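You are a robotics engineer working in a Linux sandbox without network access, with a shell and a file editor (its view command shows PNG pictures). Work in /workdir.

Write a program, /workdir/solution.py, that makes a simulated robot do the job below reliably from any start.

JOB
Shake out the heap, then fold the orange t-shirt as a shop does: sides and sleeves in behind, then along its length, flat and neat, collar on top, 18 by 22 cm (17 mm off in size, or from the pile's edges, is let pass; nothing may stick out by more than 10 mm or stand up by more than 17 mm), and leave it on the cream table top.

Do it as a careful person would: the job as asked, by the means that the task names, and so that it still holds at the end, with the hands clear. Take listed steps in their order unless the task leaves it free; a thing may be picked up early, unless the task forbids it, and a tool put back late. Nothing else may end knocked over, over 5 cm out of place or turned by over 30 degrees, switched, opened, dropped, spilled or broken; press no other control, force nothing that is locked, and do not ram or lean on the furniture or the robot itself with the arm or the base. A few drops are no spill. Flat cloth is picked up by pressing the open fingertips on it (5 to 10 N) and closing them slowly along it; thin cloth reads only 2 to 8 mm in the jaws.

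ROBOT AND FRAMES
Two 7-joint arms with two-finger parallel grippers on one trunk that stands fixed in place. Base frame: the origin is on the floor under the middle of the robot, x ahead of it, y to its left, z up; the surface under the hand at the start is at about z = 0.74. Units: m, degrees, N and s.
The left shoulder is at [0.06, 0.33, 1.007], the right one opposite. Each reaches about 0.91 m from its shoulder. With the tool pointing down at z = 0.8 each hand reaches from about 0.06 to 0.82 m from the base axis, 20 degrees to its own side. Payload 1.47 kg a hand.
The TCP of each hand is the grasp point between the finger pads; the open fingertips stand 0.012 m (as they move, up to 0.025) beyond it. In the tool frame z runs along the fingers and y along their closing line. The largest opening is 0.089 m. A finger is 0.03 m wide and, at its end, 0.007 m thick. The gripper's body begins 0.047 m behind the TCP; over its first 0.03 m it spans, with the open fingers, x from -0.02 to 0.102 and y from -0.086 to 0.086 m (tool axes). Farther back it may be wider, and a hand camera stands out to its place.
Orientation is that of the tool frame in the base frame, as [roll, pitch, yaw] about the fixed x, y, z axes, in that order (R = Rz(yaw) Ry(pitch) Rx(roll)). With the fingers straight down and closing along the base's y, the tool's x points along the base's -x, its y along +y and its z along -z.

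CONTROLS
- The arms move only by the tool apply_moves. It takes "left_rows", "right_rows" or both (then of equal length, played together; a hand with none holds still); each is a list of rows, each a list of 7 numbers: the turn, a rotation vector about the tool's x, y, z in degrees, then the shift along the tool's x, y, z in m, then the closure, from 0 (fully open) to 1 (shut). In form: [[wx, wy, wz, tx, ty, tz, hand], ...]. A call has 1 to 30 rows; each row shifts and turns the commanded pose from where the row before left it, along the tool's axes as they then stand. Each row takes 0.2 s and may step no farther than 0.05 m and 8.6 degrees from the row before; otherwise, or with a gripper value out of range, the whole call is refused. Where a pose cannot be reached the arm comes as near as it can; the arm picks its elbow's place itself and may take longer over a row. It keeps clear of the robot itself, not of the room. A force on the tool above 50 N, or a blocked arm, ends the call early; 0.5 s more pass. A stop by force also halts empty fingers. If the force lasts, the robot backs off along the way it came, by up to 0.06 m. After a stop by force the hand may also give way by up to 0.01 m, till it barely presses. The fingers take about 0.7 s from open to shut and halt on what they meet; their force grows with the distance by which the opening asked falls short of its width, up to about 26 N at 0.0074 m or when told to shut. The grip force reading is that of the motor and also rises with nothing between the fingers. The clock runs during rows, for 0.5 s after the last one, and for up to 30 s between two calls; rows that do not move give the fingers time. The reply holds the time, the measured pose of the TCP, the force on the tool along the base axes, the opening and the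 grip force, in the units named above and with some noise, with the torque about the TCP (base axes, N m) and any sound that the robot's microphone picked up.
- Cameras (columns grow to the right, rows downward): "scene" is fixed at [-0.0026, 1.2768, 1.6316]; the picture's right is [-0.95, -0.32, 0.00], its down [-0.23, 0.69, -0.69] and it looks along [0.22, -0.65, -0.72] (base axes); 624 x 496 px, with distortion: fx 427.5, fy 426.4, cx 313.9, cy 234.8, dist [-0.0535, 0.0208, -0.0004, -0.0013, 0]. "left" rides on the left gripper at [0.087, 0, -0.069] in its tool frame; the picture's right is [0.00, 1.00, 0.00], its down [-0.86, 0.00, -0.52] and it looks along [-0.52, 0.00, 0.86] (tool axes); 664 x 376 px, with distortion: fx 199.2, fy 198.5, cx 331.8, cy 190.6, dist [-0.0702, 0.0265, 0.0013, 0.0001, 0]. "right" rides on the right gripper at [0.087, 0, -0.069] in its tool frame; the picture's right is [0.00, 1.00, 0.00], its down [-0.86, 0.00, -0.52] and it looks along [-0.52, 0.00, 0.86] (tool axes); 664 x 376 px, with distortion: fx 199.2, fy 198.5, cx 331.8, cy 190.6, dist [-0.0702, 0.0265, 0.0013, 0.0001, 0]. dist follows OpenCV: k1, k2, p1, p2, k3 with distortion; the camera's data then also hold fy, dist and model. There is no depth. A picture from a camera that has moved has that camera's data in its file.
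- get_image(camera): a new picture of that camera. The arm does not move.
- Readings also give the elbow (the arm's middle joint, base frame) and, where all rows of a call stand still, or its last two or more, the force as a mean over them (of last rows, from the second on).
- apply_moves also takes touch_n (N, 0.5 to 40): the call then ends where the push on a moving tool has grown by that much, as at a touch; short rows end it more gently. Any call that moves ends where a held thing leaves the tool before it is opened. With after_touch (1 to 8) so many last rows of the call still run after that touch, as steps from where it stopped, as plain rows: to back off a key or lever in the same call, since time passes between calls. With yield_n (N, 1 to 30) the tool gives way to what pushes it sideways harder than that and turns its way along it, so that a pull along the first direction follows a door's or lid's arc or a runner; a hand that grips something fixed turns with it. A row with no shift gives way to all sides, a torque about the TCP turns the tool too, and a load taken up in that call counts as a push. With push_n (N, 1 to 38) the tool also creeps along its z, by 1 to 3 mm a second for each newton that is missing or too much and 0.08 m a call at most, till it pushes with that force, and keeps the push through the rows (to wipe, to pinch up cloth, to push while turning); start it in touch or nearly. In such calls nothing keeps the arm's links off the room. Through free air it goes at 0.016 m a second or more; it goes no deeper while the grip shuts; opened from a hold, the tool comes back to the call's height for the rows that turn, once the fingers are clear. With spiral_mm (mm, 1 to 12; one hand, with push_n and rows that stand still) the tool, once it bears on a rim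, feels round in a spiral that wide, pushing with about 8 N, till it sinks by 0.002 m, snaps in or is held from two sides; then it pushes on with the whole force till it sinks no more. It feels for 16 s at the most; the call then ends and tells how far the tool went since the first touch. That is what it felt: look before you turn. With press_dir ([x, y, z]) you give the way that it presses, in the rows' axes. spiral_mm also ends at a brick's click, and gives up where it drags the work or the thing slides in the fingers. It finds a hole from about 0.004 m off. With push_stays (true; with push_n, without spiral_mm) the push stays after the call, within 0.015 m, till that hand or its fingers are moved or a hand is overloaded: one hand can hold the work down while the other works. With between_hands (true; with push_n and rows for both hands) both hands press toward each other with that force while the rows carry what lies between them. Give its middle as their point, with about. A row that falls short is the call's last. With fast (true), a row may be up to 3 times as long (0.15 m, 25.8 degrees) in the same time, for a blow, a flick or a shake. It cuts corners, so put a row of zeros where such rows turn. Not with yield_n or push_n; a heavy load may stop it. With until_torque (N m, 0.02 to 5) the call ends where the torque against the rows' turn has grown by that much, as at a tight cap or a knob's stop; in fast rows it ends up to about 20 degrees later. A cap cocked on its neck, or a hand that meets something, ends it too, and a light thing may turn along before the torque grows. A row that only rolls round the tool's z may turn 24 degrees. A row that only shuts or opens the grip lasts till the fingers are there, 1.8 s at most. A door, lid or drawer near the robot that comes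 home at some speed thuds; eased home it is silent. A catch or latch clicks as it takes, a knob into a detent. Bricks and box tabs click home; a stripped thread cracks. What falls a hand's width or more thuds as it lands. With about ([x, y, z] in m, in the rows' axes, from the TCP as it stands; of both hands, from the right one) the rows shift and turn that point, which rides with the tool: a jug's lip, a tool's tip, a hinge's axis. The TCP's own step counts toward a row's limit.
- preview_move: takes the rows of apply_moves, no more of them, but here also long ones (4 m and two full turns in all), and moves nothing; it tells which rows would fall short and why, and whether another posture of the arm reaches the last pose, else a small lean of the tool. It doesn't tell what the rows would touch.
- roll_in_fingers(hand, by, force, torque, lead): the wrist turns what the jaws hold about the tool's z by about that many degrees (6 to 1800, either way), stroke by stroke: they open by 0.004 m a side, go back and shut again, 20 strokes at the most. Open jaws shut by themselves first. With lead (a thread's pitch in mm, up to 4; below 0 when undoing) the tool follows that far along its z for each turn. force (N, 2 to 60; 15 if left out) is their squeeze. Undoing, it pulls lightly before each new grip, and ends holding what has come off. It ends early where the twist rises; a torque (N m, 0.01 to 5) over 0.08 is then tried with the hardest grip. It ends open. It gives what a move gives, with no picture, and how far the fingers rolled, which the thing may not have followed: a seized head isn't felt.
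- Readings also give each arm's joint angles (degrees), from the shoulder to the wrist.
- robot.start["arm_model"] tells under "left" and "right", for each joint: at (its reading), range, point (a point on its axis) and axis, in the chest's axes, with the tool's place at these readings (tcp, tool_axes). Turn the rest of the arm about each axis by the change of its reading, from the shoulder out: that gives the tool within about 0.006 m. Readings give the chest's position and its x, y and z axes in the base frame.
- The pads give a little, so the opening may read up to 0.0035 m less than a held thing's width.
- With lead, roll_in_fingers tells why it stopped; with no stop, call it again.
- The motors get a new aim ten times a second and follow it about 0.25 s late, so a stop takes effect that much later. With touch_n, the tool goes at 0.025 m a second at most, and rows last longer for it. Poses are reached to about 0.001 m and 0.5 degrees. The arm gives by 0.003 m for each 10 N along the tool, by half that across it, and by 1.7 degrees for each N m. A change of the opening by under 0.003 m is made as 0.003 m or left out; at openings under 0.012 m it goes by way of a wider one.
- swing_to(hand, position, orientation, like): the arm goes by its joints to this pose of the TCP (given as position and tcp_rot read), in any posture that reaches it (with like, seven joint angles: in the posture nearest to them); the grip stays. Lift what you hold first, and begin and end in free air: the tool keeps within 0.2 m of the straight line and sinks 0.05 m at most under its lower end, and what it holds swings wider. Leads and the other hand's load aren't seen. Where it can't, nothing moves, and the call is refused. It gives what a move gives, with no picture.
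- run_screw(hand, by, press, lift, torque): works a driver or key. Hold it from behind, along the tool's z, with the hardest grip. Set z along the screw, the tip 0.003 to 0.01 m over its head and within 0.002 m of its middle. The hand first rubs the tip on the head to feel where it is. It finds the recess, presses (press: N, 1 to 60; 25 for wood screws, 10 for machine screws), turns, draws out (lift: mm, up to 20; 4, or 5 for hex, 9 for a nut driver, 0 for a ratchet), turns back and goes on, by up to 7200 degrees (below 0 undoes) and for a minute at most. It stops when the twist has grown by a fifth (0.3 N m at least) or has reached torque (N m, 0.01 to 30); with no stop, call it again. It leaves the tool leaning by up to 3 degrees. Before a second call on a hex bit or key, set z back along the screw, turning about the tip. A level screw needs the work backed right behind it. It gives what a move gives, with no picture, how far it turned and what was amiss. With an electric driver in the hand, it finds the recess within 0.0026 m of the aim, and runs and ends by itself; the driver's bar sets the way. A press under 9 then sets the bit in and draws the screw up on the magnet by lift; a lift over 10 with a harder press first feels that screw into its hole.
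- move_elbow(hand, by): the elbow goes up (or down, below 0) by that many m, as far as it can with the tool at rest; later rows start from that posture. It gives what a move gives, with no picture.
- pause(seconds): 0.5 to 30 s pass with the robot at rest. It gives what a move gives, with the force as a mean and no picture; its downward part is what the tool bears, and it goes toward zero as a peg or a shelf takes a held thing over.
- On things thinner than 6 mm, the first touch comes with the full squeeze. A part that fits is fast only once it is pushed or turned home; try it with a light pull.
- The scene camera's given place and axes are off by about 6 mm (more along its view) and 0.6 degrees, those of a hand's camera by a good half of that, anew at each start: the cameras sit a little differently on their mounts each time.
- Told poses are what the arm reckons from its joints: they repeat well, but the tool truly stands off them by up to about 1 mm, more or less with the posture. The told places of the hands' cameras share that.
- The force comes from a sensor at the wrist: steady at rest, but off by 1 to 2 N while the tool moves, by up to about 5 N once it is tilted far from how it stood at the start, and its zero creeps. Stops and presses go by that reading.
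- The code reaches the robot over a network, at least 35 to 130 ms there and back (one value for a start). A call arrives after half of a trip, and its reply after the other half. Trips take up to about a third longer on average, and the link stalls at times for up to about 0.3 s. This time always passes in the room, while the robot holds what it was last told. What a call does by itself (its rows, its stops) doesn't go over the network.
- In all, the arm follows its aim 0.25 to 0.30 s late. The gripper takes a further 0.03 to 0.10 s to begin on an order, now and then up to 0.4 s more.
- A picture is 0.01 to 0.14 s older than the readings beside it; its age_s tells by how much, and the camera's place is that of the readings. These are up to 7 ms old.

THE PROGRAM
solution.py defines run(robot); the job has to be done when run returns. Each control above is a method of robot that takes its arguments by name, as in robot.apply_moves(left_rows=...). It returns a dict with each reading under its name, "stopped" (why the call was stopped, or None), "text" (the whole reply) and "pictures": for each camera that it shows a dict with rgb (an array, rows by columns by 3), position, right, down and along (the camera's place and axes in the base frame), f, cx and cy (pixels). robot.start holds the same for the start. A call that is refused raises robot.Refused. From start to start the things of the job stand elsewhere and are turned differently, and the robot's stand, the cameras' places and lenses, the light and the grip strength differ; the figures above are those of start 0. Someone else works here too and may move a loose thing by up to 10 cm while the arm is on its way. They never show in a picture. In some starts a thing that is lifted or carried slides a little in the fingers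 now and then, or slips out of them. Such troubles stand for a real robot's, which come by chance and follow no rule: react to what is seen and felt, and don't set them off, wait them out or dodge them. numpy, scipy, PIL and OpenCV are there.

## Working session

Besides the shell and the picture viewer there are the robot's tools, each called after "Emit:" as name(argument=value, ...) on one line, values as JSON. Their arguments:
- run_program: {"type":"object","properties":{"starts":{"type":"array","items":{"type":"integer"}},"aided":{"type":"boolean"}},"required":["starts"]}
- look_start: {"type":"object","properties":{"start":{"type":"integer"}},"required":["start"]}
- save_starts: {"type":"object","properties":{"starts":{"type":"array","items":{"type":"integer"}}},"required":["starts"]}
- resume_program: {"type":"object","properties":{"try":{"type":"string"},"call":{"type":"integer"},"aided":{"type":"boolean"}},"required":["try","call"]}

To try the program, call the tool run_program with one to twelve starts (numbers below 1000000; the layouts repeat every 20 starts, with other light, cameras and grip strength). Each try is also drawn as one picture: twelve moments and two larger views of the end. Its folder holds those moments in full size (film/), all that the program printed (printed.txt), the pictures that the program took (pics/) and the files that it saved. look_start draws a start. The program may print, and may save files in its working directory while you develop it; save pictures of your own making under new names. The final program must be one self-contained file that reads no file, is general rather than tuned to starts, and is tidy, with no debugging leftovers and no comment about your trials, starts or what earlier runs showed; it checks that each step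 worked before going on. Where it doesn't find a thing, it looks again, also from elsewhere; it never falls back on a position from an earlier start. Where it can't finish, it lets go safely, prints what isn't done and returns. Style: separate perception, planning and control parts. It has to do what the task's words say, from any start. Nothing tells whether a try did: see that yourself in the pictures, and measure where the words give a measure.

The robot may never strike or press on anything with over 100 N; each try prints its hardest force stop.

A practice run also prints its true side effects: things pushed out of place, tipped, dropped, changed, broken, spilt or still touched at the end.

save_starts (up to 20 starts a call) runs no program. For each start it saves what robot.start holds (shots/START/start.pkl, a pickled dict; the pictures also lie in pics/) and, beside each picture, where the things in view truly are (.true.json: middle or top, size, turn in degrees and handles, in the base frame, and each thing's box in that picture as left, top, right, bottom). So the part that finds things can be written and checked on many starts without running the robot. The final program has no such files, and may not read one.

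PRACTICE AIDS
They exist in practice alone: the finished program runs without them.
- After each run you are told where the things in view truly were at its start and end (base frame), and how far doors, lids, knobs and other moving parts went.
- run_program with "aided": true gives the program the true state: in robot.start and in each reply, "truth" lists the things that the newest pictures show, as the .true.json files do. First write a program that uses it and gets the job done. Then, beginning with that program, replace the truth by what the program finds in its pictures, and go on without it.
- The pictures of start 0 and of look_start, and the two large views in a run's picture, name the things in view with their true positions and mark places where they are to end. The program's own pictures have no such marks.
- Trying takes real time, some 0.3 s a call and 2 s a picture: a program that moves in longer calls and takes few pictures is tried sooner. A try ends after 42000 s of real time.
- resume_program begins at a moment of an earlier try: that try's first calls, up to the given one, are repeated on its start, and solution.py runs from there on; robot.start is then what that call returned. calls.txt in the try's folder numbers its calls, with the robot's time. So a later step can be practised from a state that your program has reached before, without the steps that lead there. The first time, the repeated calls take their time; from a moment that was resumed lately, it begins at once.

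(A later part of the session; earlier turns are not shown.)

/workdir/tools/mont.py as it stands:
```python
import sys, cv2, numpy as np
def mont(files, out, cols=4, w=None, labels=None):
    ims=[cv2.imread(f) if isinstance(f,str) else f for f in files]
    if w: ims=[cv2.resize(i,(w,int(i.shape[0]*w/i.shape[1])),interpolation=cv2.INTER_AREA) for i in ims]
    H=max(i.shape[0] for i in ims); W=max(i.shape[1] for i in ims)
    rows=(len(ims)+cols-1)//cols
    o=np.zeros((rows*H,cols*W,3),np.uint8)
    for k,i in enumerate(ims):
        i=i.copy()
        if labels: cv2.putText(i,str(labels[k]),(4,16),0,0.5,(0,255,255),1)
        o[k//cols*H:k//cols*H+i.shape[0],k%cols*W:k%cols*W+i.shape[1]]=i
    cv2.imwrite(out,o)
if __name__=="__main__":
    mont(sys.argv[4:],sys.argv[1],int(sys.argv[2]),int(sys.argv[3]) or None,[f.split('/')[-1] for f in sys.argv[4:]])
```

```bash
cd /workdir; cat src/4_*.py
```

```text
# ---------------------------------------------------------------------------------------------
# Control
# ---------------------------------------------------------------------------------------------

UPRIGHT = (0, 0)
PARK = dict(left=dict(xy=(0.35, 0.72), z=0.3, facing=60, lean=UPRIGHT, width=OPEN),
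            right=dict(xy=(0.3, -0.25), z=0.3, facing=30, lean=UPRIGHT, width=OPEN))

# The fold along the length, as (share of the way, height). It keeps low, so that the sleeves roll over flat.
ROLL_OVER = [(0, 0.02), (0.03, 0.04), (0.15, 0.06), (0.5, 0.08), (0.7, 0.092), (0.85, 0.092)]
SET_DOWN = [(0.97, 0.06), (1, 0.018)]


class Moved(Mishap):
    """The shirt no longer lies where it was seen."""


class Motion:
    """A chain of straight legs for one or both hands, played in as few calls as possible."""

    def __init__(self, arms, fast):
        self.arms, self.fast = arms, fast
        self.paths = {hand: [arms.aim[hand]] for hand in HANDS}
        self.moving = set()

    def to(self, step=0.045, rows=1, **changes):
        """Adds a leg. A hand's change holds fields of its Pose, a shift `by` or a `turn`."""
        scale, goals = 2.8 if self.fast else 1.0, {}
        for hand in HANDS:
            start = goal = self.paths[hand][-1]
            if hand in changes:
                change = {name: np.asarray(value, float) for name, value in changes[hand].items()}
                shift, turn = change.pop("by", np.zeros(3)), change.pop("turn", 0)
                goal = replace(start, **change)
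                goal = replace(goal, xy=goal.xy + shift[:2], z=goal.z + shift[2], facing=goal.facing + turn)
                goal = leaned_to_reach(hand, goal)
                self.moving.add(hand)
            angle = np.hypot(goal.facing - start.facing, length(goal.lean - start.lean))
            rows = max(rows, length(goal.position - start.position) / (step * scale), angle / (7.4 * scale))
            goals[hand] = goal
        rows = int(np.ceil(rows - 1e-6))
        for hand, goal in goals.items():
            start = self.paths[hand][-1]
            self.paths[hand] += [start.toward(goal, k / rows) for k in range(1, rows + 1)]
        return self

    def all(self, hands, step=0.045, rows=1, **change):
        return self.to(step, rows, **{hand: change for hand in hands})

    def dwell(self, hands):
        """Gives the fingers a moment."""
        return self.all(hands, turn=0.7).all(hands, turn=-0.7)

    def attempt(self, **options):
        """Plays the legs and returns whether every hand came to their end."""
        paths = {hand: self.paths[hand][1:] for hand in HANDS if hand in self.moving}
        return self.arms.play(paths, dict(options, fast=True) if self.fast else options)

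    def run(self, **options):
        if not self.attempt(**options):
            raise Mishap(self.arms.reading["stopped"] or "a hand fell short of its aim")


class Arms:
    """The robot, with each hand's last aim and the place where it last held the cloth."""

    def __init__(self, robot):
        self.robot, self.reading, self.held_at = robot, robot.start, {}
        self.aim = {hand: self.measured(hand, OPEN if self.opening(hand) > 0.02 else 0.0) for hand in HANDS}

    @property
    def elapsed(self):
        return self.reading["clock"] - self.robot.start["clock"]

    def opening(self, hand):
        return self.reading[hand + "_width"]

    def holds(self, hand):
        return self.aim[hand].width < 0.001 and self.opening(hand) > 0.0008

    def measured(self, hand, width):
        position = np.array(self.reading[hand + "_position"], float)
        rotation = Rotation.from_euler("xyz", self.reading[hand + "_tcp_rot"], degrees=True)
        along = rotation.apply([0, 0, 1])
        lean = direction(along[:2]) * np.degrees(np.arccos(np.clip(-along[2], -1, 1)))
        upright = Rotation.from_rotvec([-lean[1], lean[0], 0], degrees=True) * rotation
        facing = nearest_turn(heading(upright.apply([1, 0, 0])), bearing(hand, position[:2]))
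        tip = position + FINGERTIP * along
        return Pose(tip[:2], tip[2] - TABLE_Z, facing, lean, width)

    def motion(self, fast=False):
        return Motion(self, fast)

    def rows(self, hand, path):
        rows, here = [], self.measured(hand, 0.0)
        for pose in path:
            back = here.rotation.inv()
            rows.append([float(v) for v in (*(back * pose.rotation).as_rotvec(degrees=True),
                                            *back.apply(pose.position - here.position),
                                            np.clip(1 - pose.width / OPEN, 0, 1))])
            here = pose
        return rows

    def play(self, paths, options):
        for first in range(0, len(next(iter(paths.values()))), 30):
            parts = {hand: path[first:first + 30] for hand, path in paths.items()}
            rows = {hand + "_rows": self.rows(hand, part) for hand, part in parts.items()}
            try:
                self.reading = self.robot.apply_moves(**rows, **options)
            except self.robot.Refused as refusal:
                self.aim = {hand: self.measured(hand, self.aim[hand].width) for hand in HANDS}
                raise Mishap(f"a move was refused: {refusal}")
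            if not all([self.follow(hand, part) for hand, part in parts.items()]) or self.reading["stopped"]:
                return False
        return True

    def follow(self, hand, path):
        """Sets the hand's aim to where it came along a path, and returns whether that is the path's end."""
        here = self.measured(hand, 0.0)

        def gap(pose):
            return length(pose.position - here.position) + (pose.rotation.inv() * here.rotation).magnitude() / 10

        arrived = gap(path[-1]) < 0.02
        reached = path[-1] if arrived else min([self.aim[hand], *path], key=gap)
        self.aim[hand] = reached if gap(reached) < 0.004 else replace(
            here, facing=nearest_turn(here.facing, reached.facing), width=reached.width)
        if self.holds(hand):
            self.held_at[hand] = here.xy
        return arrived

    def elbow_strays(self, hand):
        elbow = np.array(self.reading[hand + "_elbow"][:2]) - BASE[hand][:2]
        return abs(elbow @ unit(bearing(hand, self.aim[hand].xy) + 90)) > 0.09

    def raise_elbow(self, hand):
        """Swings the elbow up over the line from the shoulder to the hand, if it can be done."""
        if self.aim[hand].z < 0.17:
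            self.motion(fast=True).to(**{hand: dict(z=0.18)}).attempt()
        pose, side = self.aim[hand], 1 if hand == "right" else -1
        toward, far = bearing(hand, pose.xy), radius(hand, pose.xy)
        posture = [side * toward, 170 * far - 65, 0, 210 - 170 * far - 100 * pose.z, 0, 40 + 140 * pose.z,
                   side * (toward - pose.facing)]
        with suppress(self.robot.Refused):
            self.reading = self.robot.swing_to(hand=hand, position=pose.position.tolist(), like=[*map(float, posture)],
                                               orientation=pose.rotation.as_euler("xyz", degrees=True).tolist())
            self.follow(hand, [pose])

    def travel(self, hand, **aim):
        """Takes an empty hand through free air with its elbow up, and returns whether it arrived."""
        arrived = False
        for _ in range(2):
            if self.elbow_strays(hand):
                self.raise_elbow(hand)
            elif arrived:
                break
            arrived = self.motion(fast=True).to(**{hand: aim}).attempt()
        return arrived

    def picture(self, camera):
        picture = dict(self.robot.get_image(camera=camera)["pictures"][camera])
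        if camera in HANDS:
            picture["opening"] = self.opening(camera)
        return picture


def park(arms, hand):
    if length(arms.aim[hand].xy - PARK[hand]["xy"]) > 0.02:
        arms.travel(hand, **PARK[hand])


def look(arms, hand, centre, facing, height):
    """A picture from above a place, or from as near to it as the hand gets."""
    reach = np.clip(radius(hand, centre), 0.3, 0.66)
    xy = BASE[hand][:2] + reach * unit(bearing(hand, centre)) - 0.02 * unit(facing)
    arms.travel(hand, xy=xy, z=height - 0.11, facing=facing, lean=10 * unit(facing), width=OPEN)
    return arms.picture(hand)


def survey(arms, centre, height):
    """Two pictures from opposite sides, in which the errors of the camera's mount cancel."""
    park(arms, "right")
    facings = (90, -90) if arms.aim["left"].facing > 0 else (-90, 90)
    return [look(arms, "left", centre, facing, height) for facing in facings]


def check_hold(arms, hands):
    empty = [hand for hand in hands if not arms.holds(hand)]
    if empty:
        raise Mishap(f"the {empty[0]} hand holds no cloth")


def over(grip, z):
    """The aim that puts the open fingertips this high over a grip."""
    return dict(xy=grip.point - grip.gape / 2 * grip.inward, z=z - fingertip_rise(grip.gape), facing=grip.facing,
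                lean=grip.tilt * grip.inward * (z < 0.05), width=grip.gape)


def all_over(grips, z):
    return {hand: over(grip, z) for hand, grip in grips.items()}


def approach(arms, grips, view, heaped):
    """Brings the open hands over their grips, looks whether all is as it was, and lowers them onto the cloth:
    feeling their way where it is heaped or the tub is near."""
    for hand, aim in all_over(grips, 0.122).items():
        if not arms.travel(hand, **aim):
            raise Mishap(f"the {hand} hand did not reach the shirt")
    clearance = np.inf
    for hand, grip in grips.items():
        close = View([arms.picture(hand)])
        if not (view.confirmed or close.agrees_with(view, grip.edge)):
            raise Moved("the shirt has moved")
        clearance = min(clearance, tub_clearance(view, grip), tub_clearance(close, grip))
    if clearance < 0.03 or heaped:
        arms.motion().to(**all_over(grips, 0.087 if clearance < 0.03 else 0.036)).run()
        arms.motion().to(**all_over(grips, 0.013)).run(touch_n=12)
    arms.motion().to(**all_over(grips, 0.0047)).run()


def pinch(arms, grips, view, heaped=False):
    """Presses the open fingertips down across the edge and sweeps the outer one in to the inner one."""
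    approach(arms, grips, view, heaped)
    for again in (False, True, True):
        if again:
            grips = {hand: replace(grip, bite=grip.bite + 0.006) for hand, grip in grips.items()}
            motion = arms.motion().all(grips, by=(0, 0, 0.03)).to(rows=3, **all_over(grips, 0.04))
            motion.dwell(grips).to(**all_over(grips, 0.0047)).run()
        closing = {hand: dict(xy=grip.point, z=0.003, width=0) for hand, grip in grips.items()}
        arms.motion().all(grips, rows=2).to(rows=4, **closing).dwell(grips).run(push_n=7)
        grips = {hand: grip for hand, grip in grips.items() if not arms.holds(hand)}
        if not grips:
            return
    check_hold(arms, grips)


def release(arms, ways, sweep=0.03):
    """Opens each hand away from the cloth, so that the inner finger strokes the pinched edge flat."""
    def moved(far, up, **change):
        return {hand: dict(by=(*(far * way), up), **change) for hand, way in ways.items()}

    motion = arms.motion().to(rows=2, **moved(0.018, 0, width=0.04)).dwell(ways)
    if not motion.to(rows=2, **moved(sweep, 0.004)).all(ways, by=(0, 0, 0.09)).attempt():
        arms.motion().all(ways, rows=2, width=0.04).all(ways, z=0.1).run()


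def let_go(arms):
    """Puts down whatever the hands still hold, over the free part of the table, and lifts them clear."""
    for hand, spot in (("right", (0.40, 0.10)), ("left", (0.42, 0.42))):
        motion = arms.motion()
        if arms.holds(hand) and arms.aim[hand].z > 0.16:
            motion.to(**{hand: dict(xy=spot, lean=UPRIGHT)}).to(**{hand: dict(z=0.04, lean=UPRIGHT)})
        if arms.aim[hand].width < 0.02:
            motion.to(rows=2, **{hand: dict(width=0.05)}).dwell([hand])
        motion.to(**{hand: dict(z=max(motion.paths[hand][-1].z, 0.15))}).attempt()


def shake(arms, hands, way, times=2):
    motion = arms.motion(fast=True)
    for stroke in (0.12, -0.12) * times:
        motion.all(hands, by=(*(stroke * way), 0)).all(hands)
    motion.run()
    check_hold(arms, hands)


def hang(laying, ahead, above, laid=0.0, **change):
    """The hands' aims when so much of the hanging cloth has been laid."""
    hanging = {hand: max(laying.depths[hand] - laid, 0) for hand in HANDS}
    return {hand: dict(xy=laying.ends[hand] + (hanging[hand] + ahead) * laying.way, z=hanging[hand] + above,
                       lean=UPRIGHT, **change) for hand in HANDS}


def lift(arms, laying, shaken=True):
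    turn = laying.turn_from({hand: arms.aim[hand].xy for hand in HANDS})
    motion = arms.motion().all(HANDS, by=(0, 0, 0.1)).to(**hang(laying, -0.1, 0.05, turn=turn))
    (motion if shaken else motion.to(**hang(laying, laying.drag, 0.05))).run()
    check_hold(arms, HANDS)


def lay(arms, laying):
    """Sets the hanging cloth's lower edge down and draws the rest flat toward the robot."""
    motion = arms.motion().to(**hang(laying, laying.drag, 0.05)).to(**hang(laying, laying.drag, 0.02))
    for laid, share in laying.pace:
        motion.to(**hang(laying, 0.025 + share * (laying.drag - 0.025), 0.015, laid))
    for laid in sorted(laying.depths.values()):
        motion.to(**hang(laying, 0.025, laying.floor + 0.007, laid))
    motion.to(rows=2, **hang(laying, 0, laying.floor, laid=1)).run()
    middle = (laying.ends["left"] + laying.ends["right"]) / 2 + 0.15 * laying.way
    closing = {hand: unit(arms.aim[hand].facing + 90) for hand in HANDS}
    release(arms, {hand: way * np.sign(way @ (laying.ends[hand] - middle)) for hand, way in closing.items()})


def lay_by_side(arms, view, plan):
    pinch(arms, plan.grips, view)
    lift(arms, (plan.shakes + [plan.laying])[0], shaken=bool(plan.shakes))
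    for count, laying in enumerate(plan.shakes):
        if count:
            arms.motion().to(**hang(laying, -0.1, 0.05)).run()
        shake(arms, HANDS, laying.way, 1)
    lay(arms, plan.laying)


def spread(arms):
    """Lifts the cloth by the two tips held, draws it taut, shakes it and lays it out."""
    span = length(arms.aim["left"].xy - arms.aim["right"].xy) - 0.01
    lift(arms, spread_laying(span))
    arms.motion().to(left=dict(by=(0, max(0.51 - span, 0.005), 0))).attempt(touch_n=2.0)
    laying = spread_laying(length(arms.aim["left"].xy - arms.aim["right"].xy) - 0.008)
    arms.motion().to(**hang(laying, -0.1, 0.05)).run()
    shake(arms, HANDS, laying.way)
    lay(arms, laying)


def shake_out(arms, view, grip):
    """Shakes the shirt out by one tip, trails it over the table, and spreads it by that tip and the farthest."""
    pinch(arms, dict(left=grip), view, heaped=True)
    arms.motion().to(left=dict(z=0.24)).to(left=dict(xy=(0.42, 0.2), z=0.54, facing=0, lean=UPRIGHT)).run()
    shake(arms, ["left"], unit(0))
    arms.motion().to(left=dict(xy=(0.40, 0.08))).to(left=dict(xy=(0.40, 0.60), z=0.036, lean=UPRIGHT)
                                                    ).to(rows=2, left=dict(xy=(0.40, 0.64), z=0.021)).run()
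    check_hold(arms, ["left"])
    trailing = View([look(arms, "right", (0.40, 0.22), -10, 0.42)])
    trailing.confirmed = True
    pinch(arms, dict(right=plan_second_grip(trailing, arms.aim["left"].xy)), trailing, heaped=True)
    spread(arms)


def carry(arms, waypoints, way_back):
    """Takes both hands along waypoints. If one loses the cloth, the other puts it back where it lay."""
    motion = arms.motion()
    for waypoint in waypoints:
        motion.to(**waypoint)
    if motion.attempt() and all(map(arms.holds, HANDS)):
        return
    holding = [hand for hand in HANDS if arms.holds(hand)]
    if holding:
        motion = arms.motion().all(HANDS, by=(0, 0, 0.03))
        motion.to(**{hand: dict(xy=grip.point, z=0.012 if hand in holding else 0.06, facing=grip.facing, lean=UPRIGHT)
                     for hand, grip in way_back.items()}).run()
        release(arms, {hand: -grip.inward for hand, grip in way_back.items()})
    raise Mishap("the cloth slipped during a fold")


def fold_side(arms, view, plan):
    """Carries the shirt's far side over in a low arc and lays it on the back."""
    grips = plan.grips
    pinch(arms, grips, view)
    heights, ways = dict(left=0.014, right=0.011), {hand: plan.targets[hand] - plan.starts[hand] for hand in HANDS}
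    arc = [{hand: dict(xy=plan.starts[hand] + (1 - np.cos(t)) / 2 * way, lean=UPRIGHT,
                       z=max(heights[hand] * min(1, 2 * t / np.pi) + 0.4 * np.sin(t) * length(way), 0.009))
            for hand, way in ways.items()} for t in np.linspace(0, np.pi, 11)]
    carry(arms, arc[:1] + arc[:7], grips)
    carry(arms, arc[7:], grips)
    release(arms, {hand: grip.inward for hand, grip in grips.items()}, sweep=0.015)


def slide(arms, frame, goal, at, thickness):
    """Presses the right hand's fingertips on the folded shirt and draws it over the table into another frame."""
    turn = nearest_turn(goal.angle - frame.angle, 0)
    facing = nearest_turn(frame.angle, 45)
    if not arms.travel("right", xy=frame.place([at, 0]), z=0.1, facing=facing, lean=UPRIGHT, width=OPEN):
        raise Mishap("the right hand did not reach the shirt")
    arms.motion().to(right=dict(z=thickness - fingertip_rise(OPEN))).run()
    arms.motion().to(rows=3, right={}).to(step=0.02, right=dict(xy=goal.place([at, 0]), turn=turn)).run(push_n=4)
    arms.motion().to(right=dict(z=0.1)).run()


def smooth_collar(arms, frame, targets):
    """Lets go, sets the shut fingers behind the pinched edge, and strokes it flat by opening them."""
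    way, level, slant = -frame.axes[0], 0.012, 5
    motion = arms.motion().all(HANDS, rows=2, by=(*(0.008 * way), 0.003), width=0.03).dwell(HANDS)
    motion.all(HANDS, by=(0, 0, 0.05))
    facings = {hand: nearest_turn(frame.angle + 90, arms.aim[hand].facing, 180) for hand in HANDS}
    motion.to(rows=2, **{hand: dict(xy=frame.place(targets[hand] + [0.032, 0]), width=0, facing=facings[hand])
                         for hand in HANDS})
    motion.to(**{hand: dict(z=level, lean=arms.aim[hand].lean + slant * way) for hand in HANDS})
    for width in np.linspace(0.014, 0.084, 6):
        height = level + width / 2 * np.radians(slant) - fingertip_rise(width)
        motion.all(HANDS, by=(*(0.007 * way), 0), z=height, width=width)
    motion.dwell(HANDS).all(HANDS, by=(0, 0, 0.09)).run()


def fold_length(arms, view, frame):
    """Lays the strip's collar end over onto the hem, first drawing it back from the table's end if need be."""
    grips = shoulder_grips(view, frame)
    targets, back = plan_length_fold(view, frame, grips), room_wanted(view, frame)
    pinch(arms, grips, view)
    starts = {hand: frame.local(grip.point) for hand, grip in grips.items()}
    twists = {hand: nearest_turn(heading(-grip.inward) - frame.angle, 0) for hand, grip in grips.items()}
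    frame = Frame(frame.place([back, 0]), frame.angle)

    def waypoint(share, z):
        strain = back * max(1 - 2 * share, 0)
        return {hand: dict(xy=frame.place(starts[hand] + share * (targets[hand] - starts[hand])), z=z,
                           facing=grips[hand].facing + twists[hand] * (8 * strain - 2 * share),
                           lean=np.array([250 * strain, apart * share]) @ frame.axes)
                for hand, apart in zip(HANDS, (-4, 4))}

    way_back = {hand: replace(grip, edge=grip.edge + back * frame.axes[0]) for hand, grip in grips.items()}
    carry(arms, [waypoint(share, z) for share, z in ROLL_OVER], way_back)
    for hand, shift in follow_hem(View([arms.picture(hand) for hand in HANDS], 0.006), frame).items():
        targets[hand] += shift
    carry(arms, [waypoint(share, z) for share, z in SET_DOWN], way_back)
    smooth_collar(arms, frame, targets)
    return frame
```

```bash
cd /workdir; cat src/5_*.py; cat tools/clean.py tools/cbig.py tools/cmask.py tools/allstates.py tools/sub.py tools/cpiles.py; cat tmp/t42.py tmp/t43.py
```

```text
# ---------------------------------------------------------------------------------------------
# The job
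# ---------------------------------------------------------------------------------------------

TIME_ALLOWED, TIME_TO_REDO = 1100, 350
LOOKOUTS = [(0.44, 0.28), (0.50, 0.65), (0.50, 0.0)]

# By the number of folds: the height from which the shirt is looked at, and that of its outline.
SURVEY_HEIGHTS = (0.5, 0.48, 0.43, 0.32)
OUTLINE_HEIGHTS = (0.003, 0.004, 0.005, 0.018)


class Job:
    """Looks at the shirt, takes the step that its state calls for, and looks again."""

    def __init__(self, arms):
        self.arms = arms
        overview = View([arms.picture("scene")])
        self.centre = overview.centre if overview.found else LOOKOUTS[0]
        self.angle, self.folds = None, ()
        self.lays, self.shakes, self.misses = Counter(), 0, 0

    def expect(self, frame, *folds):
        """Notes the frame in which a step should leave the shirt, and how many folds it may have then."""
        self.centre = frame.place([SHAPES[folds[0]][:, 0].max() / 2, 0]) if frame else LOOKOUTS[0]
        self.angle, self.folds = frame and frame.angle, folds

    def find(self):
        folds = max(self.folds, default=0)
        view = View(survey(self.arms, self.centre, SURVEY_HEIGHTS[folds]), OUTLINE_HEIGHTS[folds])
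        for lookout in LOOKOUTS:
            if view.whole:
                break
            view = View(survey(self.arms, view.centre if view.found else lookout, 0.54), OUTLINE_HEIGHTS[folds])
        if not view.found:
            raise Mishap("the shirt is not in sight")
        self.centre = view.centre
        return view

    def start_over(self, view, frame):
        """Shakes the shirt out. A pile is taken by its hem alone, which lies lowest at the collar's end."""
        shunned, bite = self.arms.held_at.values(), TIP_BITE
        if 3 in self.folds:
            shunned, bite = [Frame(view.centre, self.angle).place([0.1, -0.03])], 0.02
        self.angle, self.folds = None, ()
        shake_out(self.arms, view, plan_first_grip(view, frame, shunned, self.misses + self.shakes, bite))
        self.expect(None)
        self.lays.clear()
        self.shakes += 1

    def lay(self, view, plan):
        self.expect(plan.goal, plan.folds)
        lay_by_side(self.arms, view, plan)
        self.lays["crease" if plan.folds else "shoulder"] += 1
        self.shakes = 0

    def lay_out(self, view):
        """Brings the shirt a step nearer to lying open, or from there to its first fold."""
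        angles = dict.fromkeys([self.angle, None]) if view.area > 0.055 else ()
        frames = [fit_shape(view, PATTERN, angle) for angle in angles]
        for frame in frames if self.misses < 3 else ():
            plan = plan_side_lay(view, frame, self.lays)
            if plan:
                self.lay(view, plan)
                return
            diagonal = not self.lays and plan_diagonal(view, frame)
            if diagonal:
                self.expect(None)
                pinch(self.arms, diagonal, view)
                spread(self.arms)
                self.lays["diagonal"] += 1
                return
        self.start_over(view, frames[-1] if frames else None)

    def fold_strip(self, view, frame):
        """Folds the strip along its length, or first slides it to where both hands reach its ends."""
        self.folds = (2,)
        if can_fold_length(frame):
            self.expect(frame, 3, 2)
            self.expect(fold_length(self.arms, view, frame), 3)
        else:
            slide(self.arms, frame, LENGTH_FOLD_PLACE, at=0.075, thickness=0.006)
            self.expect(LENGTH_FOLD_PLACE, 2)

    def fold_on(self, view):
        """Makes the next fold if the shirt lies ready for it, or lays it anew by its first crease.
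        Returns whether it did either. The limits widen as the time runs out, and once the strip has passed."""
        slack = 1 + 0.4 * self.arms.elapsed / TIME_ALLOWED + 0.25 * (self.folds == (2,))
        frames = {folds: fit_shape(view, SHAPES[folds], self.angle) for folds in self.folds if folds in (1, 2)}
        if view.shows_print or not frames:
            return False
        if 2 in frames and lies_as(view, frames[2], 2, slack):
            self.fold_strip(view, frames[2])
            return True
        plan = 1 in frames and lies_as(view, frames[1], 1, slack) and plan_side_fold(view, frames[1])
        if plan:
            self.expect(frames[1], 2, 1)
            fold_side(self.arms, view, plan)
            return True
        plan = self.lays["crease"] < 2 and plan_lay_by_crease(view, frames[max(frames)], folded=True)
        if plan:
            self.lay(view, plan)
        return bool(plan)

    def draw_in(self, view):
        """Slides the pile away from the table's edge."""
        park(self.arms, "left")
        slide(self.arms, Frame(view.centre, self.angle), Frame(PILE_PLACE, self.angle), at=0, thickness=0.013)
        self.centre = PILE_PLACE

    def work(self):
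        """Works until the shirt is folded or the time is up. Returns what is still amiss, if anything."""
        amiss, doubted = "the shirt has not been found", False
        while self.arms.elapsed < TIME_ALLOWED and self.misses < 10:
            try:
                view = self.find()
                view.confirmed, doubted = doubted, False
                amiss = flaw_of_pile(view) if 3 in self.folds else "the shirt is not folded"
                too_late = self.folds == (3,) and self.arms.elapsed > TIME_ALLOWED - TIME_TO_REDO
                if amiss and not too_late:
                    if self.folds == (3,):
                        print(f"Starting over: {amiss}.")
                    if not self.fold_on(view):
                        self.lay_out(view)
                elif lies_at_edge(view):
                    amiss = amiss or "the folded shirt lies at the table's edge"
                    self.draw_in(view)
                else:
                    break
                self.misses = 0
            except Moved:
                doubted = True
            except Mishap as mishap:
                print(f"Trying again: {mishap}.")
                self.misses += 1
                let_go(self.arms)
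        return amiss


def run(robot):
    arms = Arms(robot)
    try:
        amiss = Job(arms).work()
        for hand in HANDS:
            park(arms, hand)
    except Mishap as mishap:
        amiss = f"the arms could not be cleared, as {mishap}"
    print(f"Not done: {amiss}." if amiss else "The shirt is folded and lies on the table.")
"""Helpers for runs of the clean file."""
exec(open('/workdir/tools/lab.py').read())
from PIL import Image
def cpic(f):
    p=json.load(open(f[:-4]+'.json')); p={k:(np.array(v) if isinstance(v,list) else v) for k,v in p.items()}
    p['rgb']=np.array(Image.open(f).convert('RGB')); p['n']=int(os.path.basename(f)[:-4].split('_')[0]); p['cam']=f[:-4].split('_')[-1]
    if p['cam']!='scene': p['opening']=0.089
    return p
def cpics(d): return [cpic(f) for f in sorted(glob.glob(d+'/pics/*.png'),key=lambda f:(int(os.path.basename(f).split('_')[0]),f))][3:]
def times(d): return [float(l.split()[1]) for l in open(d+'/calls.txt') if 'get_image' in l]
def callno(d): return [int(l.split()[0]) for l in open(d+'/calls.txt') if 'get_image' in l]
def surveys(d):
    P=cpics(d); T=times(d); C=callno(d); out=[]; i=0
    for p,t,c in zip(P,T,C): p['t']=t; p['call']=c
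    while i<len(P)-1:
        a,b=P[i:i+2]
        if a['cam']==b['cam']=='left' and min(a['position'][2],b['position'][2])>1.02 and a['right'][0]*b['right'][0]<-0.5: out.append([a,b]); i+=2
        else: i+=1
    return out
def local_img(p,f,h,box=(-0.025,0.24,-0.12,0.12),s=1.5):
    a=np.arange(box[0],box[1],0.001/s); b=np.arange(box[2],box[3],0.001/s)
    g=np.stack(np.meshgrid(a,b[::-1]),-1); u,v=project(p,f.place(g),h)
    im=cv2.remap(p['rgb'][...,::-1].astype(np.float32),u,v,cv2.INTER_CUBIC)
    return np.clip(im*190/np.percentile(im.max(2),70),0,255).astype(np.uint8)
def pile_frame(v):
    rim=v.outline; a=nearest_turn(np.angle((((np.roll(rim,15,axis=0)-rim)@[1,1j])**4).sum(),deg=True)/4,81,90)
    f=Frame(v.centre,a); return Frame(f.place([f.local(rim)[:,0].min(),0]),a)
"""Large views with misses: cbig.py run start:call[:folds] ..."""
exec(open('/workdir/tools/clean.py').read())
exec('def MISSES'+open('/workdir/dev/spy.py').read().split('def MISSES')[1].split('def STEREO')[0])
ims=[];lab=[];S=float(os.environ.get('S',1.45)); box=eval(os.environ.get('BOX','(0.2,0.68,0.02,0.62)')); cache={}
for a in sys.argv[2:]:
    no,c,*k=a.split(':'); d=f'/workdir/runs/{int(sys.argv[1]):03d}_start{no}'
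    if d not in cache: cache[d]=surveys(d)
    L=next(L for L in cache[d] if L[1]['call']==int(c)); v=View(L,0.004); sh=[]; gr=[]
    if k:
        k=int(k[0]); f=fit_shape(v,SHAPES[k],77)
        if k: print(a,f.origin.round(3),round(f.angle),lies_as(v,f,k,1.06),MISSES(v,f,k))
        sh=[f.place(SHAPES[k])]
        pl=plan_lay_by_crease(v,f,False) if k==0 else plan_side_fold(v,f) if k==1 else None
        if pl: gr=pl.grips.values()
    ims.append(draw(v,box=box,s=S,shapes=sh,grips=gr)); lab.append(a)
mont(ims,'/workdir/tmp/a.png',int(os.environ.get('COLS',4)),None,lab)
"""Both pictures of surveys with the mask's outline: cmask.py run start:call ..."""
exec(open('/workdir/tools/clean.py').read())
ims=[];lab=[];S=float(os.environ.get('S',1.3)); box=(0.18,0.70,0.0,0.64); cache={}
for a in sys.argv[2:]:
    no,c=a.split(':'); d=f'/workdir/runs/{int(sys.argv[1]):03d}_start{no}'
    if d not in cache: cache[d]=surveys(d)
    L=next(L for L in cache[d] if L[1]['call']==int(c)); v=View(L,0.004)
    i0=((np.array([box[0],box[2]])-CORNER)/CELL).round().astype(int); i1=((np.array([box[1],box[3]])-CORNER)/CELL).round().astype(int)
    for p in L[:int(os.environ.get('N',2))]:
        rgb,seen=from_above(p,0.004); im=(rgb[...,::-1]*seen[...,None]).astype(np.uint8)[i0[0]:i1[0],i0[1]:i1[1]]
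        im=cv2.resize(im,None,fx=S,fy=S,interpolation=cv2.INTER_CUBIC).copy()
        cv2.polylines(im,[px(v.outline,box,S)],True,(255,0,0),1)
        ims.append(im); lab.append(a+' print %s'%v.shows_print)
mont(ims,'/workdir/tmp/a.png',int(os.environ.get('COLS',4)),None,lab)
"""All recorded surveys, from spy runs and clean runs."""
exec(open('/workdir/tools/clean.py').read())
import re
def all_surveys(d):
    if not os.path.exists(d+'/log.txt'): return [(L[1]['call'],L,None) for L in surveys(d)]
    last=[];out=[]
    for l in open(d+'/log.txt'):
        m=re.match(r'(\d+) pic left',l)
        if m: last.append(int(m[1]))
        if l.startswith('## state') and len(last)>1:
            L=[load(d+f'/p{k:03d}_left.pkl') for k in last[-2:]]; out.append((last[-1],[x[0] for x in L],L[-1][1]))
    return out
def sub(f,a,b):
    s=open(f).read(); assert s.count(a)==1,(f,s.count(a),a); open(f,'w').write(s.replace(a,b))
P1,P2,P3,P4,P5=['/workdir/src/'+f for f in ('1_geometry.py','2_perception.py','3_planning.py','4_control.py','5_job.py')]
exec(open('/workdir/tools/clean.py').read())
ims=[];lab=[]
TR=json.load(open('/workdir/tmp/truth.json')).get(sys.argv[1],{})
for d in runs(int(sys.argv[1])):
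    no=d.split('start')[-1]
    if len(sys.argv)>2 and no not in sys.argv[2:]: continue
    Ss=surveys(d)
    for L in Ss:
        if L[0]['position'][2]>1.1: continue
        v=View(L,0.018)
        if not v.shows_print: continue
        f=pile_frame(v); m=measure_pile(v); s=''
        im=local_img(L[0],f,0.018)
        if L is Ss[-1] and no in TR:
            s=' '.join('(%4.0f %4.0f %3.0f)'%(*(1000*f.local(q[:2])),1000*(q[2]-.74)) for q in TR[no])
            for k,q in enumerate(TR[no]):
                x,y=f.local(q[:2]); cv2.circle(im,(int((x+.025)*1500),int((.12-y)*1500)),4,[(255,0,0),(255,0,0),(0,200,0),(0,200,0),(255,0,255)][k],1)
        print(no,L[1]['call'],np.round(m,3),s,'edge %.3f'%sample(v.to_border,v.outline).min())
        if os.environ.get('ALL') or L is Ss[-1] or flaw_of_pile(v):
            ims.append(im); lab.append(f"{no}@{L[1]['call']} "+' '.join('%.0f'%(1000*x) for x in m)+(' END' if L is Ss[-1] else ''))
mont(ims,'/workdir/tmp/a.png',5,None,lab)
exec(open('/workdir/tools/allstates.py').read())
from multiprocessing import Pool
def one(d):
    out=[];Ss=all_surveys(d)
    for (n,A,t),(m,B,_) in zip(Ss,Ss[1:]):
        a=View(A)
        if not(a.shows_print and 0.09<a.area<0.135 and length(a.centre-[0.44,0.33])<0.08): continue
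        f=fit_shape(a,PATTERN,75)
        if abs(nearest_turn(f.angle-70,0))>25: continue
        pl=plan_lay_by_crease(a,f,False)
        if not pl: continue
        nf,miss=fit_neck(a,f); pr=np.tensordot(a.pale,GRID,2)/a.pale.sum(); pt=nf.place(NECK*[1,-1])
        b=View(B,0.004); g=fit_shape(b,SHAPES[1],77)
        e=lambda x,s: 1000*g.local(b.edge(g.place([x,s*0.09]),s*g.axes[1],0.06))[1]
        out.append((f"{d[14:17]}/{d.split('start')[-1]}@{n}",f"pale {a.pale.sum()*4:4.0f} miss {1000*miss:2.0f} ang {f.angle:.0f} {nf.angle:.0f} print in neck frame {np.round(1000*(nf.local(pr)-PRINT))} d {1000*length(pt-pr):.0f} head {heading(pt-pr):.0f} off {1000*length(pt-f.place(NECK*[1,-1])):.0f} -> near {e(.05,1):.0f} {e(.37,1):.0f} print {b.shows_print}",
          draw(a,box=(0.3,0.66,0.3,0.62),s=0.9,shapes=[nf.place(PATTERN)],grips=pl.grips.values(),t=t)))
    return out
with Pool(8) as p: R=sum(p.map(one,runs(34)+runs(35)+runs(38)+runs(39)),[])
for r in R: print(r[0],r[1])
mont([r[2] for r in R],'/workdir/tmp/a.png',12,None,[r[0] for r in R])
exec(open('/workdir/tools/clean.py').read())
rows=[]
for d in runs(32)+runs(34)+runs(35)+runs(38)+runs(39):
    fs=sorted(glob.glob(d+'/pics/*_left.png'))[1::2]+sorted(glob.glob(d+'/pics/*_right.png'))[1::2]
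    H=np.zeros((256,256)); sat=[]
    for f in fs[:30]:
        a=np.array(Image.open(f).convert('RGB')); m=a[...,0]>240; sat.append(m.mean())
        np.add.at(H,(255-a[...,2][m],a[...,1][m]),1)
    if np.max(sat)>0.01:
        im=cv2.applyColorMap(np.clip(np.log1p(H)*32,0,255).astype(np.uint8),cv2.COLORMAP_TURBO)[:,80:]
        im=cv2.resize(im,None,fx=1.6,fy=1.6,interpolation=cv2.INTER_NEAREST)
        for g in (150,200,225): cv2.line(im,(int((g-80)*1.6),0),(int((g-80)*1.6),409),(255,255,255),1)
        for b in (100,138,180,200): cv2.line(im,(0,int((255-b)*1.6)),(400,int((255-b)*1.6)),(255,255,255),1)
        rows.append((im,f"{d[14:17]}/{d.split('start')[-1]} {np.max(sat):.2f}"))
mont([r[0] for r in rows],'/workdir/tmp/a.png',6,None,[r[1] for r in rows])
```

```bash
cd /workdir; cp -r src tmp/src_039; cat tools/lab.py | head -60; python3 tools/cmask.py 39 80:62 80:149 80:266 80:87
```

```text
import sys,glob,pickle,json,os; sys.path[:0]=['/workdir','/workdir/tools']
import numpy as np, cv2
for f in sorted(glob.glob('/workdir/src/[123]_*.py')): exec(open(f).read())
from mont import mont
def load(f,opening=0.089):
    p,t=pickle.load(open(f,'rb'))
    if 'scene' not in f: p.setdefault('opening',opening)
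    return p,t
def runs(n): return sorted(glob.glob(f'/workdir/runs/{n:03d}_start*'),key=lambda d:int(d.split('start')[-1]))
def pics(d,cam=''): return sorted(glob.glob(d+f'/p[0-9]*_{cam}*.pkl'))
BOX=(0.14,0.82,-0.15,0.72)
def px(xy,box=BOX,s=1.0): return ((np.asarray(xy)-[box[0],box[2]])/CELL*s)[...,::-1].round().astype(np.int32)
def draw(view,box=BOX,s=1.0,t=None,shapes=(),grips=(),foreign=False,height=0.003):
    acc=np.zeros((*CELLS,3)); W=np.zeros(CELLS)
    for p in view.pictures:
        rgb,seen=from_above(p,height); w=np.minimum(ndimage.distance_transform_edt(seen),10)*(1e-3 if W.any() else 1)
        acc+=w[...,None]*rgb[...,::-1]*(170/np.percentile(rgb[seen].max(1),60)); W+=w
    im=np.clip(acc/np.maximum(W,1e-9)[...,None],0,255).astype(np.uint8)
    if foreign: im[view.to_border<0]=(im[view.to_border<0]*0.5+[60,0,60]).astype(np.uint8)
    a=((np.array([box[0],box[2]])-CORNER)/CELL).round().astype(int); b=((np.array([box[1],box[3]])-CORNER)/CELL).round().astype(int)
    im=cv2.resize(im[a[0]:b[0],a[1]:b[1]],None,fx=s,fy=s,interpolation=cv2.INTER_AREA if s<1 else cv2.INTER_CUBIC).copy()
    if t:
        for k,q in enumerate(t['own_corners']+[t['neck']]):
            cv2.circle(im,tuple(px(q[:2],box,s).tolist()),3,[(255,0,0),(255,0,0),(0,200,0),(0,200,0),(255,0,255)][k],1)
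    for sh in shapes: cv2.polylines(im,[px(sh,box,s)],True,(255,255,0),1)
    for g in grips: cv2.line(im,tuple(px(g.edge,box,s).tolist()),tuple(px(g.point,box,s).tolist()),(0,0,0),2)
    return im
```

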